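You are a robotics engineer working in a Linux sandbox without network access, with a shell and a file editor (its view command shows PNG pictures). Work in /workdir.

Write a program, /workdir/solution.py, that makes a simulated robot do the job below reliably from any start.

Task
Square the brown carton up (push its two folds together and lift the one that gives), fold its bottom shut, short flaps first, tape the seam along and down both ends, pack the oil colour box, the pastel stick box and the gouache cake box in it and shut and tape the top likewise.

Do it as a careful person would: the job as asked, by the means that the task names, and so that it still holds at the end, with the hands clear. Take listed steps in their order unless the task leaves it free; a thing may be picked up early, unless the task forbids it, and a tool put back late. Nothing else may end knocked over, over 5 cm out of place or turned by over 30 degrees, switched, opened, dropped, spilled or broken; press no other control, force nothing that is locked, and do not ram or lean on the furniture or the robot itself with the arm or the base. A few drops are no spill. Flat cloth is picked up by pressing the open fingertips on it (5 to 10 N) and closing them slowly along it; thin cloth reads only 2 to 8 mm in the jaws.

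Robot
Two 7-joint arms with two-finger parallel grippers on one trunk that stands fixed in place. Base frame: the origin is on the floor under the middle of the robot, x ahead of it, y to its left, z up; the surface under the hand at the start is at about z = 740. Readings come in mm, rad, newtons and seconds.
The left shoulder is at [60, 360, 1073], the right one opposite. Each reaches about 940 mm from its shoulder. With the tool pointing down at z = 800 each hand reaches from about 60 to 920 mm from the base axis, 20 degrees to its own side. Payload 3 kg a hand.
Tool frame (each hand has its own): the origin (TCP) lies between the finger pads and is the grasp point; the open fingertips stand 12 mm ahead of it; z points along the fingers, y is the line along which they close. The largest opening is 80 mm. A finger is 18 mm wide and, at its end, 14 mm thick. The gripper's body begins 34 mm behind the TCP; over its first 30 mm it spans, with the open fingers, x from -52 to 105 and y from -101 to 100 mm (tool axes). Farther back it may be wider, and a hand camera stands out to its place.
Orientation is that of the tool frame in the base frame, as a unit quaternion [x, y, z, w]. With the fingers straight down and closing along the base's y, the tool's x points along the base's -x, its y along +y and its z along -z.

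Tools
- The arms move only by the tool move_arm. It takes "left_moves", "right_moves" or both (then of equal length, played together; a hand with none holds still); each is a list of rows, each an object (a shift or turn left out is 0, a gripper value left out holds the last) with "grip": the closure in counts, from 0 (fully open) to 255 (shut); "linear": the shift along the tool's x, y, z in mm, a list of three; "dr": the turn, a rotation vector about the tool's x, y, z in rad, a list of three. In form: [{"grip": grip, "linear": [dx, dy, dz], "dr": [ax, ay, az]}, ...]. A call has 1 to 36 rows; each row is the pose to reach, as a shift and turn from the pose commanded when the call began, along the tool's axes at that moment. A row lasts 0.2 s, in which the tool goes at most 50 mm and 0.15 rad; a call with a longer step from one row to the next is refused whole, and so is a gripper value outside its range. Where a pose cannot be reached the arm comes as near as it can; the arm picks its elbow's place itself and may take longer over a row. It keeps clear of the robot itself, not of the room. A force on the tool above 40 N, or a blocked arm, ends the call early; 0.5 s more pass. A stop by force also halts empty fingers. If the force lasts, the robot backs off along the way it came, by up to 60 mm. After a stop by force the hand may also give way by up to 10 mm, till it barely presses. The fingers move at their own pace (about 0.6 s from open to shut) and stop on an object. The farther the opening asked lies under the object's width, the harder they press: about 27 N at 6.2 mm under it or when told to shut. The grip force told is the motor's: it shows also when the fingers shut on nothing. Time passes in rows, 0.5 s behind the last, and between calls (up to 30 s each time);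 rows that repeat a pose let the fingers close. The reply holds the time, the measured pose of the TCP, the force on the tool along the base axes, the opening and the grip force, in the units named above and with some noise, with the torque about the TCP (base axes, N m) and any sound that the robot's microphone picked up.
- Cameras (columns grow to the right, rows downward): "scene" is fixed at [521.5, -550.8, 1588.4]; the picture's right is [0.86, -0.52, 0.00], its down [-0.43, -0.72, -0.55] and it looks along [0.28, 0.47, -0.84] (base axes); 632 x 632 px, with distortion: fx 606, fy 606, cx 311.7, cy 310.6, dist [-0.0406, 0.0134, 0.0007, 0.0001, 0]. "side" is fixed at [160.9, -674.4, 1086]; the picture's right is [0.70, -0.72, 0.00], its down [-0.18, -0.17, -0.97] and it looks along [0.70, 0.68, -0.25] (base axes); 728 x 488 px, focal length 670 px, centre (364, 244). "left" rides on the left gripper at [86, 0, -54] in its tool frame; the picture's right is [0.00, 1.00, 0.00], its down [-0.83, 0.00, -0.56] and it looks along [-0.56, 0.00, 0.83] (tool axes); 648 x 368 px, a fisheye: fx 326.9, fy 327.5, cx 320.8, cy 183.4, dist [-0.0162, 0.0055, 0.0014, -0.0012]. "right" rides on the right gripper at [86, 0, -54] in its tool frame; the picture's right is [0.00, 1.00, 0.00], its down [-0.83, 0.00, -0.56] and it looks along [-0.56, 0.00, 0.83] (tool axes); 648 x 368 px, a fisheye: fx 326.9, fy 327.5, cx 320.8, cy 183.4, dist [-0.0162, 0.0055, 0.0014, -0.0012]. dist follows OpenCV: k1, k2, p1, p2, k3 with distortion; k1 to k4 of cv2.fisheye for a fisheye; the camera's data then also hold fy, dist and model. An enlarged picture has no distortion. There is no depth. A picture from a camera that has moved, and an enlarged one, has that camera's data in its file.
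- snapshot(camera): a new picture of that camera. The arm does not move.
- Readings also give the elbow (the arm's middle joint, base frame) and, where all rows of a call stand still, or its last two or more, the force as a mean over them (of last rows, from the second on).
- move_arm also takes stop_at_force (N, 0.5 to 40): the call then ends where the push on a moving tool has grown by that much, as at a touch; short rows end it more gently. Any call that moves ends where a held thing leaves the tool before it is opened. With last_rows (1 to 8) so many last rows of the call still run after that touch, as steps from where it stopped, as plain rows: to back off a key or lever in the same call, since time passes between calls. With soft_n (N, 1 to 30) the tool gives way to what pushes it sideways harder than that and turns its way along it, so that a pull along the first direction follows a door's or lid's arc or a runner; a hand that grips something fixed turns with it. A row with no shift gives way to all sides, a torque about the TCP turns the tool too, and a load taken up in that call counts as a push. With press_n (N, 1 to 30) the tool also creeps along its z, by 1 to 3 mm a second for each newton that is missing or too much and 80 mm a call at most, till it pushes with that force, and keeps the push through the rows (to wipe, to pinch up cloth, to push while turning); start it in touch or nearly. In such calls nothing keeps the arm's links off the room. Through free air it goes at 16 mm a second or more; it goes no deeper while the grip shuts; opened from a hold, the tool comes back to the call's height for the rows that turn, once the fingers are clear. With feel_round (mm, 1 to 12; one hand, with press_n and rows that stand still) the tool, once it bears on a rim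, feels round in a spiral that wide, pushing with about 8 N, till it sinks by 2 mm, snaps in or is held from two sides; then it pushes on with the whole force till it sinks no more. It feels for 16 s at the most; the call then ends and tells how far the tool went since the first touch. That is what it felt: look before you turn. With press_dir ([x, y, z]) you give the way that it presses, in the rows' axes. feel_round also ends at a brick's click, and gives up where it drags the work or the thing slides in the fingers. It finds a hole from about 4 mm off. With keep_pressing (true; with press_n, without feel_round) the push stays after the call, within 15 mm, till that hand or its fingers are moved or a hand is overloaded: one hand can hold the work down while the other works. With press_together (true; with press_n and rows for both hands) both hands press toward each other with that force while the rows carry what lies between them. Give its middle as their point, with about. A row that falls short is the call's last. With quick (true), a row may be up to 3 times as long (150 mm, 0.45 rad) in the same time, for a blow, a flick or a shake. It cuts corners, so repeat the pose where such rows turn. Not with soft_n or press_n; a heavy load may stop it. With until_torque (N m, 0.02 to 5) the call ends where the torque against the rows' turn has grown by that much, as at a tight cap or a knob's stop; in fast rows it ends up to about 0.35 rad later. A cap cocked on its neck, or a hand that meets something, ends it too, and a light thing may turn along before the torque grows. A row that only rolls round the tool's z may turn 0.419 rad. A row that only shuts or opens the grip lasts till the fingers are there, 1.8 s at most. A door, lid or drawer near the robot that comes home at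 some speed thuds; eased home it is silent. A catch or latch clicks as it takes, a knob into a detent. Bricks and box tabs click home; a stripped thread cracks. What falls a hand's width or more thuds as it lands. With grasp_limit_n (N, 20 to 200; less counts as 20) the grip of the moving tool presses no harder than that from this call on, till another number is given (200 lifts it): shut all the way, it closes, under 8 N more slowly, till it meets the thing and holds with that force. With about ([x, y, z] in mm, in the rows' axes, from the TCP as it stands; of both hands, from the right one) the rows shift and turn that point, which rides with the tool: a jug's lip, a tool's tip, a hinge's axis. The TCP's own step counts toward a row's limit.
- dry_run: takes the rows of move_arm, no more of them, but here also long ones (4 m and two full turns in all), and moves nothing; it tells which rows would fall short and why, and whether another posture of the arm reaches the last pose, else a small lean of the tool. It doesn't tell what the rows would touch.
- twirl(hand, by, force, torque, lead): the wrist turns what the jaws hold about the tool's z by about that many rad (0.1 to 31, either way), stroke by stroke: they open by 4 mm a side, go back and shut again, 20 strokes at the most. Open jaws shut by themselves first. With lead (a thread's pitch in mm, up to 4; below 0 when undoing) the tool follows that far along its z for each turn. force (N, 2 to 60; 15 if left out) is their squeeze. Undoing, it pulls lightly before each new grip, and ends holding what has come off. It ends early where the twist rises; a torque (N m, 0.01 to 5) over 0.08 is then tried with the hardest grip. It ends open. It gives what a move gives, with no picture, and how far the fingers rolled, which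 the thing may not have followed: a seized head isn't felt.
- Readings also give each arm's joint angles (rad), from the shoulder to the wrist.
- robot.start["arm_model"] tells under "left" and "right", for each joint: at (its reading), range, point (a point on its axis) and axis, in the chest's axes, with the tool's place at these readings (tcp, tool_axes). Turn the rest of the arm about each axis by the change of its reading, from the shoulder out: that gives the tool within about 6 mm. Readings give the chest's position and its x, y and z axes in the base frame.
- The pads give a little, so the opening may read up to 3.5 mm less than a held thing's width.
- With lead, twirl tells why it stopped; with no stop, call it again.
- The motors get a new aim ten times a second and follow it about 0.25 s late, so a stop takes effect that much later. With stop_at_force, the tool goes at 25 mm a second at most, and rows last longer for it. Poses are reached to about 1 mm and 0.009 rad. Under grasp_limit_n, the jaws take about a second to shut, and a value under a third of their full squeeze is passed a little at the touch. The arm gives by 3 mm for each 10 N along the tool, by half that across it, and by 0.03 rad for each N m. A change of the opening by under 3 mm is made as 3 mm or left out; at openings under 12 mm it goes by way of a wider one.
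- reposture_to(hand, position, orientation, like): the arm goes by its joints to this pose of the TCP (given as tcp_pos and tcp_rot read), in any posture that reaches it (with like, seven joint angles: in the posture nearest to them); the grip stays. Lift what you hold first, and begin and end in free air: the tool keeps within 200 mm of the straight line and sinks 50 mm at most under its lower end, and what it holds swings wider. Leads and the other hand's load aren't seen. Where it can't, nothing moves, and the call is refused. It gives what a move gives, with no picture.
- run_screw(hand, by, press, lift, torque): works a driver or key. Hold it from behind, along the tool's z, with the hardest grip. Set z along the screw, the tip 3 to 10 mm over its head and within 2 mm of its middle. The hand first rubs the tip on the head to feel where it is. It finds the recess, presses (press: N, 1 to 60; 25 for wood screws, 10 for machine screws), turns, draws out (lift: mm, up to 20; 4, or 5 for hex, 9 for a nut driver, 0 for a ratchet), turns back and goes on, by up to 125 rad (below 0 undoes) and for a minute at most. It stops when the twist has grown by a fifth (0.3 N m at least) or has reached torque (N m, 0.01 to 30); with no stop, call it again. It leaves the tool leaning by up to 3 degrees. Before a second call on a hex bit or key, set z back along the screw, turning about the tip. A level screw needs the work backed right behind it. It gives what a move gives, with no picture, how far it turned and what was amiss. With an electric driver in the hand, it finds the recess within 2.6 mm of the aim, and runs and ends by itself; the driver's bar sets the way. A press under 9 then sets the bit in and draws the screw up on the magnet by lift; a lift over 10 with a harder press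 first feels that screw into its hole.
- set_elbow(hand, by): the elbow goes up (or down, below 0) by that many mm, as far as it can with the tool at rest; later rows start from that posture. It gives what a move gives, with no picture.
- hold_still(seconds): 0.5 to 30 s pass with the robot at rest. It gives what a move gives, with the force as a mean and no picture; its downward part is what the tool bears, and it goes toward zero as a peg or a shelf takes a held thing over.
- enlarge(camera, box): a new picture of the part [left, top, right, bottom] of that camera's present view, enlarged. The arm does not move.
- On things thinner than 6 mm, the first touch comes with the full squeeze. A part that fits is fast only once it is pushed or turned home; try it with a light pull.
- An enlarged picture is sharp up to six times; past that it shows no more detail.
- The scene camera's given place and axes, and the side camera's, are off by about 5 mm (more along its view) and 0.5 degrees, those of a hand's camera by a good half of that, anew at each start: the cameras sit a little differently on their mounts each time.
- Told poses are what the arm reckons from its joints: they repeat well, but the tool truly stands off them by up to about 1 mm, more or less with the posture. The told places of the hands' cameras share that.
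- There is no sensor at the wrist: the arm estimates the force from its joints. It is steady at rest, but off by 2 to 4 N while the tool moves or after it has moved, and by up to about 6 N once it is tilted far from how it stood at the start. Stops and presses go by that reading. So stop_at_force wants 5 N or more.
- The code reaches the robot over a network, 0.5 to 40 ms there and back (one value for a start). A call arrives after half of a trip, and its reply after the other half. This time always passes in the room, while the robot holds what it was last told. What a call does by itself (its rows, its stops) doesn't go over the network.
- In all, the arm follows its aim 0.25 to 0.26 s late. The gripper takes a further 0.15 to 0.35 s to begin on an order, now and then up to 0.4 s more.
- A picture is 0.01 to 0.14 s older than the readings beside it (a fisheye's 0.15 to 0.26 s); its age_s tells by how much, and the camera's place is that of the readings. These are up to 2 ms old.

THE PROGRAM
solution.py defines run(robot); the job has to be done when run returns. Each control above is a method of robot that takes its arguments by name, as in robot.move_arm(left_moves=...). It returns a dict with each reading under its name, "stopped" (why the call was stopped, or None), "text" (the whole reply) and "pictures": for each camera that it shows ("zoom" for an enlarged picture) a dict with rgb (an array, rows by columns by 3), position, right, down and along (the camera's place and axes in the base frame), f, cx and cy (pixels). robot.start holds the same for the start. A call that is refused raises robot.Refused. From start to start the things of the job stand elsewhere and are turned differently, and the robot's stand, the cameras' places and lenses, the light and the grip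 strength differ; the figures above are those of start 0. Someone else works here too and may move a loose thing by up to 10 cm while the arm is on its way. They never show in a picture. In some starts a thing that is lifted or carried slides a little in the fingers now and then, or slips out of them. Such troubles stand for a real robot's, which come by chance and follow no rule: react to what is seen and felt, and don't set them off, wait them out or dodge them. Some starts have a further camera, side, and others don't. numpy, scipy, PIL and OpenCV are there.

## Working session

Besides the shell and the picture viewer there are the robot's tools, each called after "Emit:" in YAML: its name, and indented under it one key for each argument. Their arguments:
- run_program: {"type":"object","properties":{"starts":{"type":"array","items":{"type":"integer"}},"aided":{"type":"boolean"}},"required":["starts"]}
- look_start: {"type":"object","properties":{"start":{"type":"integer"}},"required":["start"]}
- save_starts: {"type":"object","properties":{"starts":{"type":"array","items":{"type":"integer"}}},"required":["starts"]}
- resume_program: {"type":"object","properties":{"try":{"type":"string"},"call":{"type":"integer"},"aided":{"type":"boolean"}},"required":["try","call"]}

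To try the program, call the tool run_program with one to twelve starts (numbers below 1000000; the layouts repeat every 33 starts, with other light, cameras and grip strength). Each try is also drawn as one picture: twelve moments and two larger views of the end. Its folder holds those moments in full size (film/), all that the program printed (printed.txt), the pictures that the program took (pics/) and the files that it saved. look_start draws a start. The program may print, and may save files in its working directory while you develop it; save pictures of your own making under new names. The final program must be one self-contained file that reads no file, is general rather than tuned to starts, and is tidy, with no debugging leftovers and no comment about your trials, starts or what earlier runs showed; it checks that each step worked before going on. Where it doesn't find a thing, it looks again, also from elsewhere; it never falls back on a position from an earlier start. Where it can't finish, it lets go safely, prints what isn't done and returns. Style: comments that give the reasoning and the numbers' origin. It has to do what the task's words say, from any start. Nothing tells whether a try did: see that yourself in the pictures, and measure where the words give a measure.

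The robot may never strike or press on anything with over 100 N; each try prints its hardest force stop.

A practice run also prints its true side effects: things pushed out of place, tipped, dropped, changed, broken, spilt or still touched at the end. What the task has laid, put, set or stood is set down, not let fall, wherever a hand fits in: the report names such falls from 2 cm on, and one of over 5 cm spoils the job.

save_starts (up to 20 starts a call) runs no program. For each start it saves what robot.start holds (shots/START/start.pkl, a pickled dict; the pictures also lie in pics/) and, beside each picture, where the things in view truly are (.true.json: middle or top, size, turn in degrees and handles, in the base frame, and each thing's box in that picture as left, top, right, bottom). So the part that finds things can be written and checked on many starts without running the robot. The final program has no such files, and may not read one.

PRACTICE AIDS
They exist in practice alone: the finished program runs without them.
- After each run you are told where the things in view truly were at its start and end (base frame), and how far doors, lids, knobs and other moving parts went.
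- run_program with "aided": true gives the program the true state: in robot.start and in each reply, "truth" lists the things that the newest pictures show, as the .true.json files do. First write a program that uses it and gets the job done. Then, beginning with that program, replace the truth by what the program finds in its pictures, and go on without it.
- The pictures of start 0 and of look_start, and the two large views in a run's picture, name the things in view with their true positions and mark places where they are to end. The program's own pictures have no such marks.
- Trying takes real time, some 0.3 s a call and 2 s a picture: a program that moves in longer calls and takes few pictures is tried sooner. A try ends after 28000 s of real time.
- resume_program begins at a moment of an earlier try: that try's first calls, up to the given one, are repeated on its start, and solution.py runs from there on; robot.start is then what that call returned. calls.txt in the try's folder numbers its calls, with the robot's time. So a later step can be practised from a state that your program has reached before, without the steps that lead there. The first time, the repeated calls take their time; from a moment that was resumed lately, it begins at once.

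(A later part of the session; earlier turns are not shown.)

Emit:
run_program:
  starts: [250,253,255,259,263,396,404,407,410,414,416,422]
  aided: true

```text
start 250: the program ran to its end; ended at 1104 s after 635 calls; force stops 0; side effects: none; picture: runs/083_start250/film.png
truly, at the start (base frame, mm): brown carton middle [647.0, -56.0, 742.0], turned -85.0 degrees; oil colour box middle [631.0, 221.0, 755.0], turned 144.0 degrees; brown carton inside top [605.0, -59.0, 818.0], turned -85.0 degrees; pastel stick box middle [826.0, 142.0, 753.0], turned 179.0 degrees; gouache cake box middle [799.0, 238.0, 751.0], turned 25.0 degrees; brown carton back bottom flap middle [573.0, -212.0, 751.0], turned to 0.0 degrees (shut 90.0, open 0.0); brown carton back wall middle [659.0, -205.0, 751.0], turned to 178.0 degrees (shut 90.0, open 0.0); brown carton right bottom flap middle [580.0, -247.0, 744.0], turned to -0.0 degrees (shut 90.0, open 0.0); brown carton right wall middle [662.0, -241.0, 744.0], turned to 2.0 degrees (shut 90.0, open 0.0); brown carton back top flap middle [745.0, -198.0, 751.0], turned to 0.0 degrees (shut 90.0, open 0.0); brown carton right top flap middle [744.0, -234.0, 744.0], turned to -0.0 degrees (shut 90.0, open 0.0); brown carton front bottom flap middle [561.0, -63.0, 742.0], turned to 0.0 degrees (shut 90.0, open 0.0); brown carton left bottom flap middle [562.0, -28.0, 748.0], turned to 0.0 degrees (shut 90.0, open 0.0); brown carton left wall middle [644.0, -21.0, 748.0], turned to 2.0 degrees (shut 90.0, open 0.0); brown carton front top flap middle [733.0, -49.0, 742.0], turned to 0.0 degrees (shut 90.0, open 0.0); brown carton left top flap middle [727.0, -14.0, 748.0], turned to 0.0 degrees (shut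 90.0, open 0.0)
truly, at the end (base frame, mm): brown carton middle [683.0, 24.0, 790.0], turned -6.0 degrees; oil colour box middle [678.0, -52.0, 758.0], turned 84.0 degrees; brown carton inside top [674.0, -52.0, 748.0], turned -6.0 degrees; pastel stick box middle [676.0, -51.0, 786.0], turned 84.0 degrees; gouache cake box middle [678.0, -51.0, 810.0], turned -96.0 degrees; brown carton back top flap middle [675.0, -91.0, 838.0], turned to 90.3 degrees (shut 90.0, open 0.0); brown carton back wall middle [670.0, -129.0, 790.0], turned to 91.7 degrees (shut 90.0, open 0.0); red tape gun middle [751.0, -462.0, 769.0], turned 7.0 degrees; brown carton left top flap middle [603.0, -43.0, 834.0], turned to 90.0 degrees (shut 90.0, open 0.0)
truly, parts that move: brown carton back bottom flap turns from 90 (shut) to 0 (open) degrees: 0 at the start, -1.9 to 90.3 on the way, 90 at the end; brown carton back wall turns from 90 (shut) to 0 (open) degrees: 178 at the start, 47.1 to 178 on the way, 91.7 at the end; brown carton right bottom flap turns from 90 (shut) to 0 (open) degrees: -0 at the start, -0 to 120 on the way, 89.7 at the end; brown carton right wall turns from 90 (shut) to 0 (open) degrees: 2 at the start, 2 to 132.9 on the way, 88.3 at the end; brown carton back top flap turns from 90 (shut) to 0 (open) degrees: 0 at the start, -51.7 to 90.3 on the way, 90.3 at the end; brown carton right top flap turns from 90 (shut) to 0 (open) degrees: -0 at the start, -0 to 120.3 on the way, 90 at the end; brown carton front bottom flap turns from 90 (shut) to 0 (open) degrees: 0 at the start, -7.9 to 90.3 on the way, 90 at the end; brown carton left bottom flap turns from 90 (shut) to 0 (open) degrees: 0 at the start, 0 to 118.8 on the way, 89.7 at the end
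The carton is packed, shut and taped.

start 253: the program ran to its end; ended at 1235 s after 721 calls; force stops 0; side effects: none; picture: runs/083_start253/film.png
truly, at the start (base frame, mm): brown carton middle [662.0, -112.0, 742.0], turned -105.0 degrees; oil colour box middle [590.0, 133.0, 755.0], turned -66.0 degrees; brown carton inside top [621.0, -102.0, 818.0], turned -105.0 degrees; pastel stick box middle [707.0, 162.0, 753.0], turned -57.0 degrees; gouache cake box middle [832.0, 183.0, 751.0], turned -77.0 degrees; brown carton back bottom flap middle [540.0, -236.0, 751.0], turned to 0.0 degrees (shut 90.0, open 0.0); brown carton right bottom flap middle [535.0, -270.0, 744.0], turned to -0.0 degrees (shut 90.0, open 0.0); brown carton front bottom flap middle [578.0, -91.0, 742.0], turned to 0.0 degrees (shut 90.0, open 0.0); brown carton back wall middle [624.0, -257.0, 751.0], turned to 178.0 degrees (shut 90.0, open 0.0); brown carton left bottom flap middle [591.0, -58.0, 748.0], turned to 0.0 degrees (shut 90.0, open 0.0); brown carton right wall middle [615.0, -292.0, 744.0], turned to 2.0 degrees (shut 90.0, open 0.0); brown carton left wall middle [670.0, -78.0, 748.0], turned to 2.0 degrees (shut 90.0, open 0.0); brown carton back top flap middle [707.0, -279.0, 751.0], turned to 0.0 degrees (shut 90.0, open 0.0); brown carton right top flap middle [694.0, -312.0, 744.0], turned to -0.0 degrees (shut 90.0, open 0.0); brown carton front top flap middle [745.0, -134.0, 742.0], turned to 0.0 degrees (shut 90.0, open 0.0); brown carton left top flap middle [750.0, -99.0, 748.0], turned to 0.0 degrees (shut 90.0, open 0.0)
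truly, at the end (base frame, mm): brown carton middle [639.0, 56.0, 790.0], turned -6.0 degrees; oil colour box middle [632.0, -21.0, 758.0], turned -96.0 degrees; brown carton inside top [630.0, -20.0, 748.0], turned -6.0 degrees; pastel stick box middle [632.0, -19.0, 786.0], turned -96.0 degrees; gouache cake box middle [633.0, -19.0, 810.0], turned -97.0 degrees; red tape gun middle [700.0, -469.0, 769.0], turned 8.0 degrees; brown carton back top flap middle [628.0, -59.0, 838.0], turned to 90.3 degrees (shut 90.0, open 0.0); brown carton back wall middle [624.0, -97.0, 790.0], turned to 90.8 degrees (shut 90.0, open 0.0)
truly, parts that move: brown carton back bottom flap turns from 90 (shut) to 0 (open) degrees: 0 at the start, -1.9 to 90.3 on the way, 90 at the end; brown carton right bottom flap turns from 90 (shut) to 0 (open) degrees: -0 at the start, -0 to 122.7 on the way, 89.7 at the end; brown carton front bottom flap turns from 90 (shut) to 0 (open) degrees: 0 at the start, -6.3 to 90.3 on the way, 90 at the end; brown carton back wall turns from 90 (shut) to 0 (open) degrees: 178 at the start, 47.1 to 178 on the way, 90.8 at the end; brown carton left bottom flap turns from 90 (shut) to 0 (open) degrees: 0 at the start, 0 to 119 on the way, 89.7 at the end; brown carton right wall turns from 90 (shut) to 0 (open) degrees: 2 at the start, 2 to 132.9 on the way, 89.2 at the end; brown carton left wall turns from 90 (shut) to 0 (open) degrees: 2 at the start, 2 to 132.9 on the way, 89.2 at the end; brown carton back top flap turns from 90 (shut) to 0 (open) degrees: 0 at the start, -53.2 to 90.3 on the way, 90.3 at the end
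While shutting and taping its bottom: something slipped from the right hand
The carton is packed, shut and taped.

start 255: the program ran to its end; ended at 1198 s after 693 calls; force stops 0; side effects: none; picture: runs/083_start255/film.png
truly, at the start (base frame, mm): brown carton middle [725.0, -235.0, 742.0], turned -90.0 degrees; oil colour box middle [628.0, 60.0, 755.0], turned -39.0 degrees; brown carton inside top [683.0, -235.0, 818.0], turned -90.0 degrees; pastel stick box middle [605.0, -68.0, 753.0], turned -94.0 degrees; gouache cake box middle [826.0, 48.0, 751.0], turned 85.0 degrees; brown carton back bottom flap middle [639.0, -385.0, 751.0], turned to 0.0 degrees (shut 90.0, open 0.0); brown carton right bottom flap middle [642.0, -420.0, 744.0], turned to -0.0 degrees (shut 90.0, open 0.0); brown carton front bottom flap middle [639.0, -235.0, 742.0], turned to 0.0 degrees (shut 90.0, open 0.0); brown carton back wall middle [725.0, -385.0, 751.0], turned to 178.0 degrees (shut 90.0, open 0.0); brown carton left bottom flap middle [643.0, -200.0, 748.0], turned to 0.0 degrees (shut 90.0, open 0.0); brown carton right wall middle [725.0, -420.0, 744.0], turned to 2.0 degrees (shut 90.0, open 0.0); brown carton left wall middle [725.0, -200.0, 748.0], turned to 2.0 degrees (shut 90.0, open 0.0); brown carton back top flap middle [811.0, -385.0, 751.0], turned to 0.0 degrees (shut 90.0, open 0.0); brown carton right top flap middle [807.0, -420.0, 744.0], turned to -0.0 degrees (shut 90.0, open 0.0); brown carton front top flap middle [811.0, -235.0, 742.0], turned to 0.0 degrees (shut 90.0, open 0.0); brown carton left top flap middle [807.0, -200.0, 748.0], turned to 0.0 degrees (shut 90.0, open 0.0)
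truly, at the end (base frame, mm): brown carton middle [684.0, 24.0, 790.0], turned -6.0 degrees; oil colour box middle [678.0, -52.0, 758.0], turned -96.0 degrees; brown carton inside top [675.0, -52.0, 748.0], turned -6.0 degrees; pastel stick box middle [677.0, -52.0, 786.0], turned 84.0 degrees; gouache cake box middle [678.0, -51.0, 810.0], turned 87.0 degrees; brown carton back top flap middle [674.0, -91.0, 838.0], turned to 90.3 degrees (shut 90.0, open 0.0); brown carton back wall middle [670.0, -129.0, 790.0], turned to 91.1 degrees (shut 90.0, open 0.0); brown carton left top flap middle [603.0, -44.0, 834.0], turned to 90.0 degrees (shut 90.0, open 0.0)
truly, parts that move: brown carton back bottom flap turns from 90 (shut) to 0 (open) degrees: 0 at the start, -1.9 to 90.3 on the way, 90 at the end; brown carton right bottom flap turns from 90 (shut) to 0 (open) degrees: -0 at the start, -0 to 118.9 on the way, 89.7 at the end; brown carton front bottom flap turns from 90 (shut) to 0 (open) degrees: 0 at the start, -7.8 to 90.3 on the way, 90 at the end; brown carton back wall turns from 90 (shut) to 0 (open) degrees: 178 at the start, 46.9 to 178 on the way, 91.1 at the end; brown carton left bottom flap turns from 90 (shut) to 0 (open) degrees: 0 at the start, 0 to 118.7 on the way, 89.7 at the end; brown carton right wall turns from 90 (shut) to 0 (open) degrees: 2 at the start, 2 to 133.1 on the way, 88.9 at the end; brown carton left wall turns from 90 (shut) to 0 (open) degrees: 2 at the start, 2 to 133.1 on the way, 88.9 at the end; brown carton back top flap turns from 90 (shut) to 0 (open) degrees: 0 at the start, -52.1 to 90.3 on the way, 90.3 at the end
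The carton is packed, shut and taped.

start 259: the program ran to its end; ended at 1471 s after 834 calls; force stops 0; side effects: none; picture: runs/083_start259/film.png
truly, at the start (base frame, mm): brown carton middle [675.0, -185.0, 742.0], turned -90.0 degrees; oil colour box middle [568.0, 102.0, 755.0], turned -33.0 degrees; brown carton inside top [633.0, -185.0, 818.0], turned -90.0 degrees; pastel stick box middle [690.0, 30.0, 753.0], turned -95.0 degrees; gouache cake box middle [835.0, 37.0, 751.0], turned -111.0 degrees; brown carton back bottom flap middle [589.0, -335.0, 751.0], turned to 0.0 degrees (shut 90.0, open 0.0); brown carton right bottom flap middle [592.0, -370.0, 744.0], turned to -0.0 degrees (shut 90.0, open 0.0); brown carton front bottom flap middle [589.0, -185.0, 742.0], turned to 0.0 degrees (shut 90.0, open 0.0); brown carton left bottom flap middle [593.0, -150.0, 748.0], turned to 0.0 degrees (shut 90.0, open 0.0); brown carton back wall middle [675.0, -335.0, 751.0], turned to 178.0 degrees (shut 90.0, open 0.0); brown carton right wall middle [675.0, -370.0, 744.0], turned to 2.0 degrees (shut 90.0, open 0.0); brown carton left wall middle [675.0, -150.0, 748.0], turned to 2.0 degrees (shut 90.0, open 0.0); brown carton back top flap middle [761.0, -335.0, 751.0], turned to 0.0 degrees (shut 90.0, open 0.0); brown carton right top flap middle [757.0, -370.0, 744.0], turned to -0.0 degrees (shut 90.0, open 0.0)
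truly, at the end (base frame, mm): brown carton middle [637.0, 57.0, 790.0], turned -6.0 degrees; oil colour box middle [633.0, -21.0, 758.0], turned -96.0 degrees; brown carton inside top [629.0, -19.0, 748.0], turned -6.0 degrees; pastel stick box middle [634.0, -20.0, 786.0], turned 84.0 degrees; gouache cake box middle [634.0, -18.0, 810.0], turned -96.0 degrees; brown carton back top flap middle [627.0, -58.0, 838.0], turned to 90.3 degrees (shut 90.0, open 0.0); brown carton back wall middle [623.0, -96.0, 790.0], turned to 90.9 degrees (shut 90.0, open 0.0); red tape gun middle [710.0, -559.0, 769.0], turned 7.0 degrees
truly, parts that move: brown carton back bottom flap turns from 90 (shut) to 0 (open) degrees: 0 at the start, -2 to 90.3 on the way, 90 at the end; brown carton right bottom flap turns from 90 (shut) to 0 (open) degrees: -0 at the start, -0 to 121.9 on the way, 89.7 at the end; brown carton front bottom flap turns from 90 (shut) to 0 (open) degrees: 0 at the start, -5.8 to 90.3 on the way, 90 at the end; brown carton left bottom flap turns from 90 (shut) to 0 (open) degrees: 0 at the start, 0 to 118.1 on the way, 89.7 at the end; brown carton back wall turns from 90 (shut) to 0 (open) degrees: 178 at the start, 47.6 to 178 on the way, 90.9 at the end; brown carton right wall turns from 90 (shut) to 0 (open) degrees: 2 at the start, 2 to 132.4 on the way, 89.1 at the end; brown carton left wall turns from 90 (shut) to 0 (open) degrees: 2 at the start, 2 to 132.4 on the way, 89.1 at the end; brown carton back top flap turns from 90 (shut) to 0 (open) degrees: 0 at the start, -53.4 to 90.3 on the way, 90.3 at the end
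While shutting and taping its bottom: something slipped from the right hand
The carton is packed, shut and taped.

start 263: the program ran to its end; ended at 1175 s after 671 calls; force stops 0; side effects: none; picture: runs/083_start263/film.png
truly, at the start (base frame, mm): brown carton middle [612.0, -112.0, 742.0], turned -97.0 degrees; oil colour box middle [552.0, 205.0, 755.0], turned -77.0 degrees; brown carton inside top [570.0, -107.0, 818.0], turned -97.0 degrees; pastel stick box middle [641.0, 96.0, 753.0], turned -90.0 degrees; gouache cake box middle [676.0, 244.0, 751.0], turned -163.0 degrees; brown carton back bottom flap middle [507.0, -250.0, 751.0], turned to 0.0 degrees (shut 90.0, open 0.0); brown carton back wall middle [593.0, -261.0, 751.0], turned to 178.0 degrees (shut 90.0, open 0.0); brown carton right bottom flap middle [506.0, -285.0, 744.0], turned to -0.0 degrees (shut 90.0, open 0.0); brown carton back top flap middle [678.0, -272.0, 751.0], turned to 0.0 degrees (shut 90.0, open 0.0); brown carton front bottom flap middle [526.0, -101.0, 742.0], turned to 0.0 degrees (shut 90.0, open 0.0); brown carton left bottom flap middle [535.0, -67.0, 748.0], turned to 0.0 degrees (shut 90.0, open 0.0); brown carton left wall middle [616.0, -77.0, 748.0], turned to 2.0 degrees (shut 90.0, open 0.0); brown carton front top flap middle [698.0, -123.0, 742.0], turned to 0.0 degrees (shut 90.0, open 0.0); brown carton left top flap middle [698.0, -88.0, 748.0], turned to 0.0 degrees (shut 90.0, open 0.0); red tape gun middle [654.0, -466.0, 769.0], turned 10.0 degrees
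truly, at the end (base frame, mm): brown carton middle [637.0, 55.0, 790.0], turned -6.0 degrees; oil colour box middle [633.0, -20.0, 758.0], turned -96.0 degrees; brown carton inside top [629.0, -21.0, 748.0], turned -6.0 degrees; pastel stick box middle [632.0, -22.0, 786.0], turned -96.0 degrees; gouache cake box middle [633.0, -22.0, 810.0], turned 84.0 degrees; red tape gun middle [651.0, -468.0, 769.0], turned 8.0 degrees; brown carton back top flap middle [626.0, -60.0, 838.0], turned to 90.3 degrees (shut 90.0, open 0.0); brown carton back wall middle [622.0, -98.0, 790.0], turned to 90.7 degrees (shut 90.0, open 0.0)
truly, parts that move: brown carton back bottom flap turns from 90 (shut) to 0 (open) degrees: 0 at the start, -1.9 to 90.3 on the way, 90 at the end; brown carton back wall turns from 90 (shut) to 0 (open) degrees: 178 at the start, 46.5 to 178 on the way, 90.7 at the end; brown carton right bottom flap turns from 90 (shut) to 0 (open) degrees: -0 at the start, -0 to 120 on the way, 89.7 at the end; brown carton back top flap turns from 90 (shut) to 0 (open) degrees: 0 at the start, -51.4 to 90.3 on the way, 90.3 at the end; brown carton front bottom flap turns from 90 (shut) to 0 (open) degrees: 0 at the start, -9.2 to 90.3 on the way, 90 at the end; brown carton left bottom flap turns from 90 (shut) to 0 (open) degrees: 0 at the start, 0 to 115 on the way, 89.7 at the end; brown carton left wall turns from 90 (shut) to 0 (open) degrees: 2 at the start, 2 to 133.5 on the way, 89.3 at the end; brown carton front top flap turns from 90 (shut) to 0 (open) degrees: 0 at the start, -51.8 to 90.3 on the way, 90.3 at the end
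The carton is packed, shut and taped.

start 396: the program ran to its end; ended at 1056 s after 597 calls; force stops 0; side effects: none; picture: runs/083_start396/film.png
truly, at the start (base frame, mm): oil colour box middle [642.0, 235.0, 755.0], turned -177.0 degrees; brown carton inside top [683.0, -85.0, 818.0], turned -90.0 degrees; pastel stick box middle [711.0, 65.0, 753.0], turned 12.0 degrees; gouache cake box middle [904.0, 115.0, 751.0], turned 130.0 degrees; brown carton back bottom flap middle [639.0, -235.0, 751.0], turned to 0.0 degrees (shut 90.0, open 0.0); brown carton right bottom flap middle [643.0, -270.0, 744.0], turned to -0.0 degrees (shut 90.0, open 0.0); brown carton back wall middle [725.0, -235.0, 751.0], turned to 178.0 degrees (shut 90.0, open 0.0); brown carton right wall middle [725.0, -270.0, 744.0], turned to 2.0 degrees (shut 90.0, open 0.0); brown carton front bottom flap middle [639.0, -85.0, 742.0], turned to 0.0 degrees (shut 90.0, open 0.0); brown carton left bottom flap middle [643.0, -50.0, 748.0], turned to 0.0 degrees (shut 90.0, open 0.0); brown carton back top flap middle [811.0, -235.0, 751.0], turned to 0.0 degrees (shut 90.0, open 0.0); brown carton right top flap middle [807.0, -270.0, 744.0], turned to -0.0 degrees (shut 90.0, open 0.0); red tape gun middle [754.0, -466.0, 769.0], turned 10.0 degrees; brown carton left wall middle [725.0, -50.0, 748.0], turned to 2.0 degrees (shut 90.0, open 0.0); brown carton front top flap middle [811.0, -85.0, 742.0], turned to 0.0 degrees (shut 90.0, open 0.0); brown carton left top flap middle [807.0, -50.0, 748.0], turned to 0.0 degrees (shut 90.0, open 0.0)
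truly, at the end (base frame, mm): brown carton middle [687.0, 25.0, 864.0], turned 174.0 degrees; oil colour box middle [641.0, 287.0, 755.0], turned -176.0 degrees; brown carton inside top [680.0, -51.0, 906.0], turned 174.0 degrees; pastel stick box middle [776.0, 255.0, 753.0], turned 0.0 degrees; gouache cake box middle [775.0, 355.0, 751.0], turned 180.0 degrees; brown carton back wall middle [666.0, -127.0, 864.0], turned to 92.6 degrees (shut 90.0, open 0.0); brown carton back bottom flap middle [669.0, -89.0, 912.0], turned to 90.3 degrees (shut 90.0, open 0.0); brown carton right bottom flap middle [603.0, -46.0, 908.0], turned to 90.0 degrees (shut 90.0, open 0.0); brown carton right wall middle [565.0, -40.0, 864.0], turned to 87.4 degrees (shut 90.0, open 0.0); brown carton back top flap middle [666.0, -127.0, 778.0], turned to 0.8 degrees (shut 90.0, open 0.0)
truly, parts that move: brown carton back bottom flap turns from 90 (shut) to 0 (open) degrees: 0 at the start, -2 to 90.3 on the way, 90.3 at the end; brown carton right bottom flap turns from 90 (shut) to 0 (open) degrees: -0 at the start, -0 to 120.3 on the way, 90 at the end; brown carton back wall turns from 90 (shut) to 0 (open) degrees: 178 at the start, 46.7 to 178 on the way, 92.6 at the end; brown carton right wall turns from 90 (shut) to 0 (open) degrees: 2 at the start, 2 to 133.3 on the way, 87.4 at the end; brown carton front bottom flap turns from 90 (shut) to 0 (open) degrees: 0 at the start, -5.9 to 90.3 on the way, 90.3 at the end; brown carton left bottom flap turns from 90 (shut) to 0 (open) degrees: 0 at the start, 0 to 113.5 on the way, 90 at the end; brown carton back top flap turns from 90 (shut) to 0 (open) degrees: 0 at the start, -0.2 to 2 on the way, 0.8 at the end; brown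 carton right top flap turns from 90 (shut) to 0 (open) degrees: -0 at the start, -0 to -0 on the way, 0 at the end
While shutting and taping its bottom: something slipped from the right hand
While shutting and taping its bottom: something slipped from the right hand
While turning it over: a pose was out of reach
While turning it over: a pose was out of reach
While turning it over: a pose was out of reach
While turning it over: a pose was out of reach
While turning it over: a pose was out of reach
While turning it over: a pose was out of reach
While turning it over: a pose was out of reach
While turning it over: a pose was out of reach
Not done: turning it over; packing the boxes; shutting and taping its top; putting the tape gun back.

start 404: the program ran to its end; ended at 1300 s after 732 calls; force stops 2, the hardest at 49 N; side effects: none; picture: runs/083_start404/film.png
truly, at the start (base frame, mm): brown carton middle [712.0, -82.0, 742.0], turned -97.0 degrees; oil colour box middle [571.0, 147.0, 755.0], turned -160.0 degrees; brown carton inside top [670.0, -77.0, 818.0], turned -97.0 degrees; pastel stick box middle [812.0, 109.0, 753.0], turned -66.0 degrees; gouache cake box middle [739.0, 258.0, 751.0], turned 153.0 degrees; brown carton back bottom flap middle [607.0, -220.0, 751.0], turned to 0.0 degrees (shut 90.0, open 0.0); brown carton right bottom flap middle [606.0, -255.0, 744.0], turned to -0.0 degrees (shut 90.0, open 0.0); brown carton back wall middle [693.0, -231.0, 751.0], turned to 178.0 degrees (shut 90.0, open 0.0); brown carton right wall middle [688.0, -266.0, 744.0], turned to 2.0 degrees (shut 90.0, open 0.0); brown carton left bottom flap middle [635.0, -37.0, 748.0], turned to 0.0 degrees (shut 90.0, open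 0.0); brown carton back top flap middle [778.0, -242.0, 751.0], turned to 0.0 degrees (shut 90.0, open 0.0); brown carton front bottom flap middle [627.0, -71.0, 742.0], turned to 0.0 degrees (shut 90.0, open 0.0); red tape gun middle [704.0, -416.0, 769.0], turned 10.0 degrees; brown carton left wall middle [717.0, -47.0, 748.0], turned to 2.0 degrees (shut 90.0, open 0.0); brown carton front top flap middle [798.0, -93.0, 742.0], turned to 0.0 degrees (shut 90.0, open 0.0); brown carton left top flap middle [798.0, -58.0, 748.0], turned to 0.0 degrees (shut 90.0, open 0.0)
truly, at the end (base frame, mm): brown carton middle [639.0, 56.0, 790.0], turned -6.0 degrees; oil colour box middle [637.0, -20.0, 758.0], turned 84.0 degrees; brown carton inside top [631.0, -20.0, 748.0], turned -6.0 degrees; pastel stick box middle [635.0, -20.0, 786.0], turned 84.0 degrees; gouache cake box middle [636.0, -18.0, 810.0], turned 84.0 degrees; red tape gun middle [705.0, -416.0, 769.0], turned 10.0 degrees; brown carton back top flap middle [629.0, -59.0, 838.0], turned to 90.3 degrees (shut 90.0, open 0.0); brown carton back wall middle [625.0, -97.0, 790.0], turned to 90.7 degrees (shut 90.0, open 0.0)
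truly, parts that move: brown carton back bottom flap turns from 90 (shut) to 0 (open) degrees: 0 at the start, -1.8 to 90.3 on the way, 90 at the end; brown carton right bottom flap turns from 90 (shut) to 0 (open) degrees: -0 at the start, -0 to 121.3 on the way, 89.7 at the end; brown carton back wall turns from 90 (shut) to 0 (open) degrees: 178 at the start, 48.1 to 178 on the way, 90.7 at the end; brown carton right wall turns from 90 (shut) to 0 (open) degrees: 2 at the start, 2 to 131.9 on the way, 89.3 at the end; brown carton left bottom flap turns from 90 (shut) to 0 (open) degrees: 0 at the start, 0 to 118.1 on the way, 89.7 at the end; brown carton back top flap turns from 90 (shut) to 0 (open) degrees: 0 at the start, -52.5 to 90.3 on the way, 90.3 at the end; brown carton front bottom flap turns from 90 (shut) to 0 (open) degrees: 0 at the start, -4.9 to 90.3 on the way, 90 at the end; brown carton left wall turns from 90 (shut) to 0 (open) degrees: 2 at the start, 2 to 131.9 on the way, 89.3 at the end
While squaring the carton up: stopped in row 2 (left hand): the force on the tool passed its limit at 49 N (the readings are from after the stop); the commanded pose is now the measured one
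While squaring the carton up: stopped in row 2 (left hand): the force on the tool passed its limit at 42 N (the readings are from after the stop); the commanded pose is now the measured one
The carton is packed, shut and taped.

start 407: the program ran to its end; ended at 855 s after 510 calls; force stops 0; side effects: none; picture: runs/083_start407/film.png
truly, at the start (base frame, mm): brown carton middle [630.0, -76.0, 742.0], turned -60.0 degrees; oil colour box middle [583.0, 145.0, 755.0], turned 69.0 degrees; brown carton inside top [594.0, -97.0, 818.0], turned -60.0 degrees; pastel stick box middle [693.0, 139.0, 753.0], turned -93.0 degrees; gouache cake box middle [802.0, 117.0, 751.0], turned 103.0 degrees; brown carton left bottom flap middle [541.0, -86.0, 748.0], turned to 0.0 degrees (shut 90.0, open 0.0); brown carton front bottom flap middle [556.0, -119.0, 742.0], turned to 0.0 degrees (shut 90.0, open 0.0); brown carton back bottom flap middle [630.0, -249.0, 751.0], turned to 0.0 degrees (shut 90.0, open 0.0); brown carton left wall middle [613.0, -45.0, 748.0], turned to 2.0 degrees (shut 90.0, open 0.0); brown carton right bottom flap middle [651.0, -277.0, 744.0], turned to -0.0 degrees (shut 90.0, open 0.0); brown carton back wall middle [705.0, -205.0, 751.0], turned to 178.0 degrees (shut 90.0, open 0.0); brown carton right wall middle [723.0, -236.0, 744.0], turned to 2.0 degrees (shut 90.0, open 0.0); brown carton left top flap middle [684.0, -4.0, 748.0], turned to 0.0 degrees (shut 90.0, open 0.0); brown carton front top flap middle [705.0, -33.0, 742.0], turned to 0.0 degrees (shut 90.0, open 0.0); brown carton back top flap middle [780.0, -162.0, 751.0], turned to 0.0 degrees (shut 90.0, open 0.0); brown carton right top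 flap middle [794.0, -195.0, 744.0], turned to -0.0 degrees (shut 90.0, open 0.0)
truly, at the end (base frame, mm): brown carton middle [633.0, 57.0, 790.0], turned -5.0 degrees; oil colour box middle [624.0, -19.0, 758.0], turned 85.0 degrees; brown carton inside top [626.0, -19.0, 748.0], turned -5.0 degrees; pastel stick box middle [624.0, -21.0, 786.0], turned -95.0 degrees; gouache cake box middle [625.0, -20.0, 810.0], turned 85.0 degrees; red tape gun middle [702.0, -463.0, 769.0], turned 8.0 degrees; brown carton back top flap middle [624.0, -58.0, 838.0], turned to 90.3 degrees (shut 90.0, open 0.0); brown carton back wall middle [621.0, -96.0, 790.0], turned to 90.8 degrees (shut 90.0, open 0.0)
truly, parts that move: brown carton left bottom flap turns from 90 (shut) to 0 (open) degrees: 0 at the start, 0 to 118.6 on the way, 89.7 at the end; brown carton front bottom flap turns from 90 (shut) to 0 (open) degrees: 0 at the start, -7 to 90.3 on the way, 90 at the end; brown carton back bottom flap turns from 90 (shut) to 0 (open) degrees: 0 at the start, -1.9 to 90.3 on the way, 90 at the end; brown carton left wall turns from 90 (shut) to 0 (open) degrees: 2 at the start, 2 to 132.7 on the way, 89.2 at the end; brown carton right bottom flap turns from 90 (shut) to 0 (open) degrees: -0 at the start, -0 to 121.7 on the way, 89.7 at the end; brown carton back wall turns from 90 (shut) to 0 (open) degrees: 178 at the start, 47.3 to 178 on the way, 90.8 at the end; brown carton right wall turns from 90 (shut) to 0 (open) degrees: 2 at the start, 2 to 132.7 on the way, 89.2 at the end; brown carton left top flap turns from 90 (shut) to 0 (open) degrees: 0 at the start, 0 to 118.4 on the way, 90 at the end
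The carton is packed, shut and taped.

start 410: the program ran to its end; ended at 867 s after 505 calls; force stops 0; side effects: none; picture: runs/083_start410/film.png
truly, at the start (base frame, mm): brown carton middle [712.0, -216.0, 742.0], turned -86.0 degrees; oil colour box middle [726.0, 108.0, 755.0], turned -153.0 degrees; brown carton inside top [670.0, -219.0, 818.0], turned -86.0 degrees; pastel stick box middle [736.0, -27.0, 753.0], turned -96.0 degrees; gouache cake box middle [878.0, -162.0, 751.0], turned 97.0 degrees; brown carton front bottom flap middle [626.0, -222.0, 742.0], turned to 0.0 degrees (shut 90.0, open 0.0); brown carton back bottom flap middle [637.0, -372.0, 751.0], turned to 0.0 degrees (shut 90.0, open 0.0); brown carton left bottom flap middle [628.0, -187.0, 748.0], turned to 0.0 degrees (shut 90.0, open 0.0); brown carton right bottom flap middle [644.0, -407.0, 744.0], turned to -0.0 degrees (shut 90.0, open 0.0); brown carton left wall middle [710.0, -181.0, 748.0], turned to 2.0 degrees (shut 90.0, open 0.0); brown carton back wall middle [723.0, -366.0, 751.0], turned to 178.0 degrees (shut 90.0, open 0.0); brown carton right wall middle [726.0, -401.0, 744.0], turned to 2.0 degrees (shut 90.0, open 0.0); brown carton left top flap middle [792.0, -175.0, 748.0], turned to 0.0 degrees (shut 90.0, open 0.0); brown carton front top flap middle [799.0, -210.0, 742.0], turned to 0.0 degrees (shut 90.0, open 0.0); brown carton back top flap middle [809.0, -359.0, 751.0], turned to 0.0 degrees (shut 90.0, open 0.0); brown carton right top flap middle [808.0, -395.0, 744.0], turned to -0.0 degrees (shut 90.0, open 0.0)
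truly, at the end (base frame, mm): brown carton middle [676.0, 26.0, 790.0], turned -6.0 degrees; oil colour box middle [666.0, -50.0, 758.0], turned -97.0 degrees; brown carton inside top [668.0, -50.0, 748.0], turned -6.0 degrees; pastel stick box middle [666.0, -51.0, 786.0], turned -96.0 degrees; gouache cake box middle [666.0, -51.0, 810.0], turned 84.0 degrees; brown carton back top flap middle [665.0, -89.0, 838.0], turned to 90.3 degrees (shut 90.0, open 0.0); brown carton back wall middle [661.0, -127.0, 790.0], turned to 90.8 degrees (shut 90.0, open 0.0); brown carton left top flap middle [595.0, -42.0, 834.0], turned to 90.0 degrees (shut 90.0, open 0.0)
truly, parts that move: brown carton front bottom flap turns from 90 (shut) to 0 (open) degrees: 0 at the start, -5.8 to 90.3 on the way, 90 at the end; brown carton back bottom flap turns from 90 (shut) to 0 (open) degrees: 0 at the start, -2 to 90.3 on the way, 90 at the end; brown carton left bottom flap turns from 90 (shut) to 0 (open) degrees: 0 at the start, 0 to 117.9 on the way, 89.7 at the end; brown carton right bottom flap turns from 90 (shut) to 0 (open) degrees: -0 at the start, -0 to 120.7 on the way, 89.7 at the end; brown carton left wall turns from 90 (shut) to 0 (open) degrees: 2 at the start, 2 to 133.9 on the way, 89.2 at the end; brown carton back wall turns from 90 (shut) to 0 (open) degrees: 178 at the start, 46.1 to 178 on the way, 90.8 at the end; brown carton right wall turns from 90 (shut) to 0 (open) degrees: 2 at the start, 2 to 133.9 on the way, 89.2 at the end; brown carton left top flap turns from 90 (shut) to 0 (open) degrees: 0 at the start, 0 to 117.8 on the way, 90 at the end
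The carton is packed, shut and taped.

start 414: the program ran to its end; ended at 977 s after 569 calls; force stops 0; side effects: none; picture: runs/083_start414/film.png
truly, at the start (base frame, mm): brown carton middle [598.0, -238.0, 742.0], turned -17.0 degrees; oil colour box middle [773.0, 143.0, 755.0], turned -133.0 degrees; brown carton inside top [585.0, -278.0, 818.0], turned -17.0 degrees; pastel stick box middle [550.0, 135.0, 753.0], turned -157.0 degrees; gouache cake box middle [696.0, 22.0, 751.0], turned 19.0 degrees; brown carton left bottom flap middle [540.0, -306.0, 748.0], turned to 0.0 degrees (shut 90.0, open 0.0); brown carton front bottom flap middle [572.0, -320.0, 742.0], turned to 0.0 degrees (shut 90.0, open 0.0); brown carton left wall middle [564.0, -227.0, 748.0], turned to 2.0 degrees (shut 90.0, open 0.0); brown carton back bottom flap middle [715.0, -365.0, 751.0], turned to 0.0 degrees (shut 90.0, open 0.0); brown carton back wall middle [741.0, -283.0, 751.0], turned to 178.0 degrees (shut 90.0, open 0.0); brown carton left top flap middle [589.0, -148.0, 748.0], turned to 0.0 degrees (shut 90.0, open 0.0); red tape gun middle [654.0, -516.0, 769.0], turned 10.0 degrees; brown carton right bottom flap middle [750.0, -372.0, 744.0], turned to -0.0 degrees (shut 90.0, open 0.0); brown carton front top flap middle [624.0, -155.0, 742.0], turned to 0.0 degrees (shut 90.0, open 0.0); brown carton back top flap middle [767.0, -200.0, 751.0], turned to 0.0 degrees (shut 90.0, open 0.0); brown carton right top flap middle [799.0, -214.0, 744.0], turned to -0.0 degrees (shut 90.0, open 0.0)
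truly, at the end (base frame, mm): brown carton middle [651.0, 175.0, 790.0], turned -6.0 degrees; oil colour box middle [643.0, 96.0, 758.0], turned -96.0 degrees; brown carton inside top [644.0, 99.0, 748.0], turned -6.0 degrees; pastel stick box middle [645.0, 98.0, 786.0], turned -96.0 degrees; gouache cake box middle [644.0, 98.0, 810.0], turned 84.0 degrees; brown carton front top flap middle [648.0, 137.0, 838.0], turned to 90.3 degrees (shut 90.0, open 0.0); brown carton left top flap middle [571.0, 106.0, 834.0], turned to 90.0 degrees (shut 90.0, open 0.0); red tape gun middle [651.0, -516.0, 769.0], turned 8.0 degrees; brown carton left wall middle [533.0, 109.0, 790.0], turned to 89.1 degrees (shut 90.0, open 0.0); brown carton back top flap middle [642.0, 60.0, 838.0], turned to 90.3 degrees (shut 90.0, open 0.0); brown carton right top flap middle [718.0, 90.0, 834.0], turned to 90.0 degrees (shut 90.0, open 0.0)
truly, parts that move: brown carton left bottom flap turns from 90 (shut) to 0 (open) degrees: 0 at the start, 0 to 117.6 on the way, 89.7 at the end; brown carton front bottom flap turns from 90 (shut) to 0 (open) degrees: 0 at the start, -3 to 90.3 on the way, 90 at the end; brown carton left wall turns from 90 (shut) to 0 (open) degrees: 2 at the start, 2 to 133.2 on the way, 89.1 at the end; brown carton back bottom flap turns from 90 (shut) to 0 (open) degrees: 0 at the start, -2 to 90.3 on the way, 90 at the end; brown carton back wall turns from 90 (shut) to 0 (open) degrees: 178 at the start, 46.8 to 178 on the way, 90.9 at the end; brown carton left top flap turns from 90 (shut) to 0 (open) degrees: 0 at the start, 0 to 117.6 on the way, 90 at the end; brown carton right bottom flap turns from 90 (shut) to 0 (open) degrees: -0 at the start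, -0 to 118.4 on the way, 89.7 at the end; brown carton front top flap turns from 90 (shut) to 0 (open) degrees: 0 at the start, -52.5 to 90.3 on the way, 90.3 at the end
While shutting and taping its top: something slipped from the right hand
The carton is packed, shut and taped.

start 416: the program ran to its end; ended at 997 s after 577 calls; force stops 0; side effects: none; picture: runs/083_start416/film.png
truly, at the start (base frame, mm): brown carton middle [673.0, -258.0, 742.0], turned -106.0 degrees; oil colour box middle [519.0, -57.0, 755.0], turned -106.0 degrees; brown carton inside top [632.0, -246.0, 818.0], turned -106.0 degrees; pastel stick box middle [618.0, -47.0, 753.0], turned -79.0 degrees; gouache cake box middle [748.0, -6.0, 751.0], turned 128.0 degrees; brown carton back bottom flap middle [549.0, -379.0, 751.0], turned to 0.0 degrees (shut 90.0, open 0.0); brown carton right bottom flap middle [543.0, -414.0, 744.0], turned to -0.0 degrees (shut 90.0, open 0.0); brown carton front bottom flap middle [590.0, -234.0, 742.0], turned to 0.0 degrees (shut 90.0, open 0.0); brown carton left bottom flap middle [603.0, -202.0, 748.0], turned to 0.0 degrees (shut 90.0, open 0.0); brown carton back wall middle [632.0, -402.0, 751.0], turned to 178.0 degrees (shut 90.0, open 0.0); brown carton right wall middle [623.0, -436.0, 744.0], turned to 2.0 degrees (shut 90.0, open 0.0); brown carton left wall middle [682.0, -224.0, 748.0], turned to 2.0 degrees (shut 90.0, open 0.0); brown carton back top flap middle [715.0, -425.0, 751.0], turned to 0.0 degrees (shut 90.0, open 0.0); brown carton front top flap middle [756.0, -281.0, 742.0], turned to 0.0 degrees (shut 90.0, open 0.0); brown carton left top flap middle [762.0, -246.0, 748.0], turned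 to 0.0 degrees (shut 90.0, open 0.0)
truly, at the end (base frame, mm): brown carton middle [632.0, 58.0, 790.0], turned -6.0 degrees; oil colour box middle [624.0, -19.0, 758.0], turned -96.0 degrees; brown carton inside top [625.0, -18.0, 748.0], turned -6.0 degrees; pastel stick box middle [624.0, -19.0, 786.0], turned 84.0 degrees; gouache cake box middle [623.0, -19.0, 810.0], turned -96.0 degrees; brown carton back top flap middle [622.0, -57.0, 838.0], turned to 90.3 degrees (shut 90.0, open 0.0); brown carton back wall middle [618.0, -95.0, 790.0], turned to 90.7 degrees (shut 90.0, open 0.0); red tape gun middle [655.0, -619.0, 769.0], turned 9.0 degrees
truly, parts that move: brown carton back bottom flap turns from 90 (shut) to 0 (open) degrees: 0 at the start, -1.9 to 90.3 on the way, 90 at the end; brown carton right bottom flap turns from 90 (shut) to 0 (open) degrees: -0 at the start, -0 to 120 on the way, 89.7 at the end; brown carton front bottom flap turns from 90 (shut) to 0 (open) degrees: 0 at the start, -4.3 to 90.3 on the way, 90 at the end; brown carton left bottom flap turns from 90 (shut) to 0 (open) degrees: 0 at the start, 0 to 114.2 on the way, 89.7 at the end; brown carton back wall turns from 90 (shut) to 0 (open) degrees: 178 at the start, 47 to 178 on the way, 90.7 at the end; brown carton right wall turns from 90 (shut) to 0 (open) degrees: 2 at the start, 2 to 133 on the way, 89.3 at the end; brown carton left wall turns from 90 (shut) to 0 (open) degrees: 2 at the start, 2 to 133 on the way, 89.3 at the end; brown carton back top flap turns from 90 (shut) to 0 (open) degrees: 0 at the start, -52.2 to 90.3 on the way, 90.3 at the end
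While shutting and taping its bottom: something slipped from the right hand
The carton is packed, shut and taped.

start 422: the program ran to its end; ended at 1327 s after 765 calls; force stops 0; side effects: none; picture: runs/083_start422/film.png
truly, at the start (base frame, mm): brown carton middle [690.0, -196.0, 742.0], turned -55.0 degrees; oil colour box middle [640.0, 28.0, 755.0], turned -66.0 degrees; brown carton inside top [656.0, -220.0, 818.0], turned -55.0 degrees; pastel stick box middle [794.0, -25.0, 753.0], turned 179.0 degrees; gouache cake box middle [848.0, 99.0, 751.0], turned 65.0 degrees; brown carton left bottom flap middle [602.0, -214.0, 748.0], turned to 0.0 degrees (shut 90.0, open 0.0); brown carton front bottom flap middle [619.0, -245.0, 742.0], turned to 0.0 degrees (shut 90.0, open 0.0); brown carton back bottom flap middle [704.0, -368.0, 751.0], turned to 0.0 degrees (shut 90.0, open 0.0); brown carton right bottom flap middle [728.0, -395.0, 744.0], turned to -0.0 degrees (shut 90.0, open 0.0); brown carton left wall middle [670.0, -167.0, 748.0], turned to 2.0 degrees (shut 90.0, open 0.0); brown carton back wall middle [775.0, -319.0, 751.0], turned to 178.0 degrees (shut 90.0, open 0.0); brown carton right wall middle [796.0, -348.0, 744.0], turned to 2.0 degrees (shut 90.0, open 0.0); brown carton left top flap middle [738.0, -120.0, 748.0], turned to 0.0 degrees (shut 90.0, open 0.0); red tape gun middle [754.0, -566.0, 769.0], turned 10.0 degrees; brown carton front top flap middle [761.0, -147.0, 742.0], turned to 0.0 degrees (shut 90.0, open 0.0); brown carton back top flap middle [846.0, -270.0, 751.0], turned to 0.0 degrees (shut 90.0, open 0.0)
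truly, at the end (base frame, mm): brown carton middle [667.0, -129.0, 790.0], turned 174.0 degrees; oil colour box middle [672.0, -53.0, 758.0], turned -95.0 degrees; brown carton inside top [676.0, -53.0, 748.0], turned 174.0 degrees; pastel stick box middle [671.0, -53.0, 786.0], turned 84.0 degrees; gouache cake box middle [672.0, -51.0, 810.0], turned 84.0 degrees; brown carton front top flap middle [671.0, -91.0, 838.0], turned to 90.3 degrees (shut 90.0, open 0.0); brown carton right top flap middle [601.0, -44.0, 834.0], turned to 90.0 degrees (shut 90.0, open 0.0)
truly, parts that move: brown carton left bottom flap turns from 90 (shut) to 0 (open) degrees: 0 at the start, 0 to 117.7 on the way, 89.7 at the end; brown carton front bottom flap turns from 90 (shut) to 0 (open) degrees: 0 at the start, -1.5 to 90.3 on the way, 90 at the end; brown carton back bottom flap turns from 90 (shut) to 0 (open) degrees: 0 at the start, -2 to 90.3 on the way, 90 at the end; brown carton right bottom flap turns from 90 (shut) to 0 (open) degrees: -0 at the start, -0 to 118.7 on the way, 89.7 at the end; brown carton left wall turns from 90 (shut) to 0 (open) degrees: 2 at the start, 2 to 133 on the way, 89 at the end; brown carton back wall turns from 90 (shut) to 0 (open) degrees: 178 at the start, 47 to 178 on the way, 91 at the end; brown carton right wall turns from 90 (shut) to 0 (open) degrees: 2 at the start, 2 to 133 on the way, 89 at the end; brown carton left top flap turns from 90 (shut) to 0 (open) degrees: 0 at the start, 0 to 117.4 on the way, 90 at the end
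The carton is packed, shut and taped.
```

```bash
cd /workdir; cat dev/lg; grep -n "turn_over\|== " runs/083_start396/log.txt | grep -v "^.*== \(crease\|square\|centre\|fold\|hold\)" | cut -c1-330 | tail -42 | head -30
```

```text
#!/bin/bash
# lg run[:start] [grep pattern] [tail n] [width]
cd /workdir; r=${1%%:*}; s=; [[ $1 == *:* ]] && s=start${1##*:}; d=$(ls -d runs/${r}_${s}* | tail -1); grep -E "${2:-.}" $d/log.txt | tail -${3:-30} | sed 's/  */ /g; s/\[ /[/g; s/ \]/]/g' | cut -c1-${4:-260}
13:  # == survey at t=18.7
79:  # == clear_bench at t=107.8
125:  # == erect at t=192.2
126:  # == fetch_gun at t=192.2
144:  # == fetch_gun at t=226.6
162:  # == fetch_gun at t=258.9
195:  # == fetch_gun at t=315.4
238:  # == back_off at t=378.7
276:  # == slide_shut at t=455.6
308:  # == tumble_gun at t=527.4
319:  # == fetch_gun at t=540.4
330:  # == slide_shut at t=562.1
384:  # == back_off at t=653.6
400:  # == shut_and_tape at t=682.1
435:  # == back_off at t=731.5
469:  # == back_off at t=781.7
502:  # == back_off at t=828.8
533:  # == back_off at t=872.4
564:  # == back_off at t=916.7
594:  # == back_off at t=960.6
625:  # == back_off at t=1006.9
659:  # == back_off at t=1055.7
```

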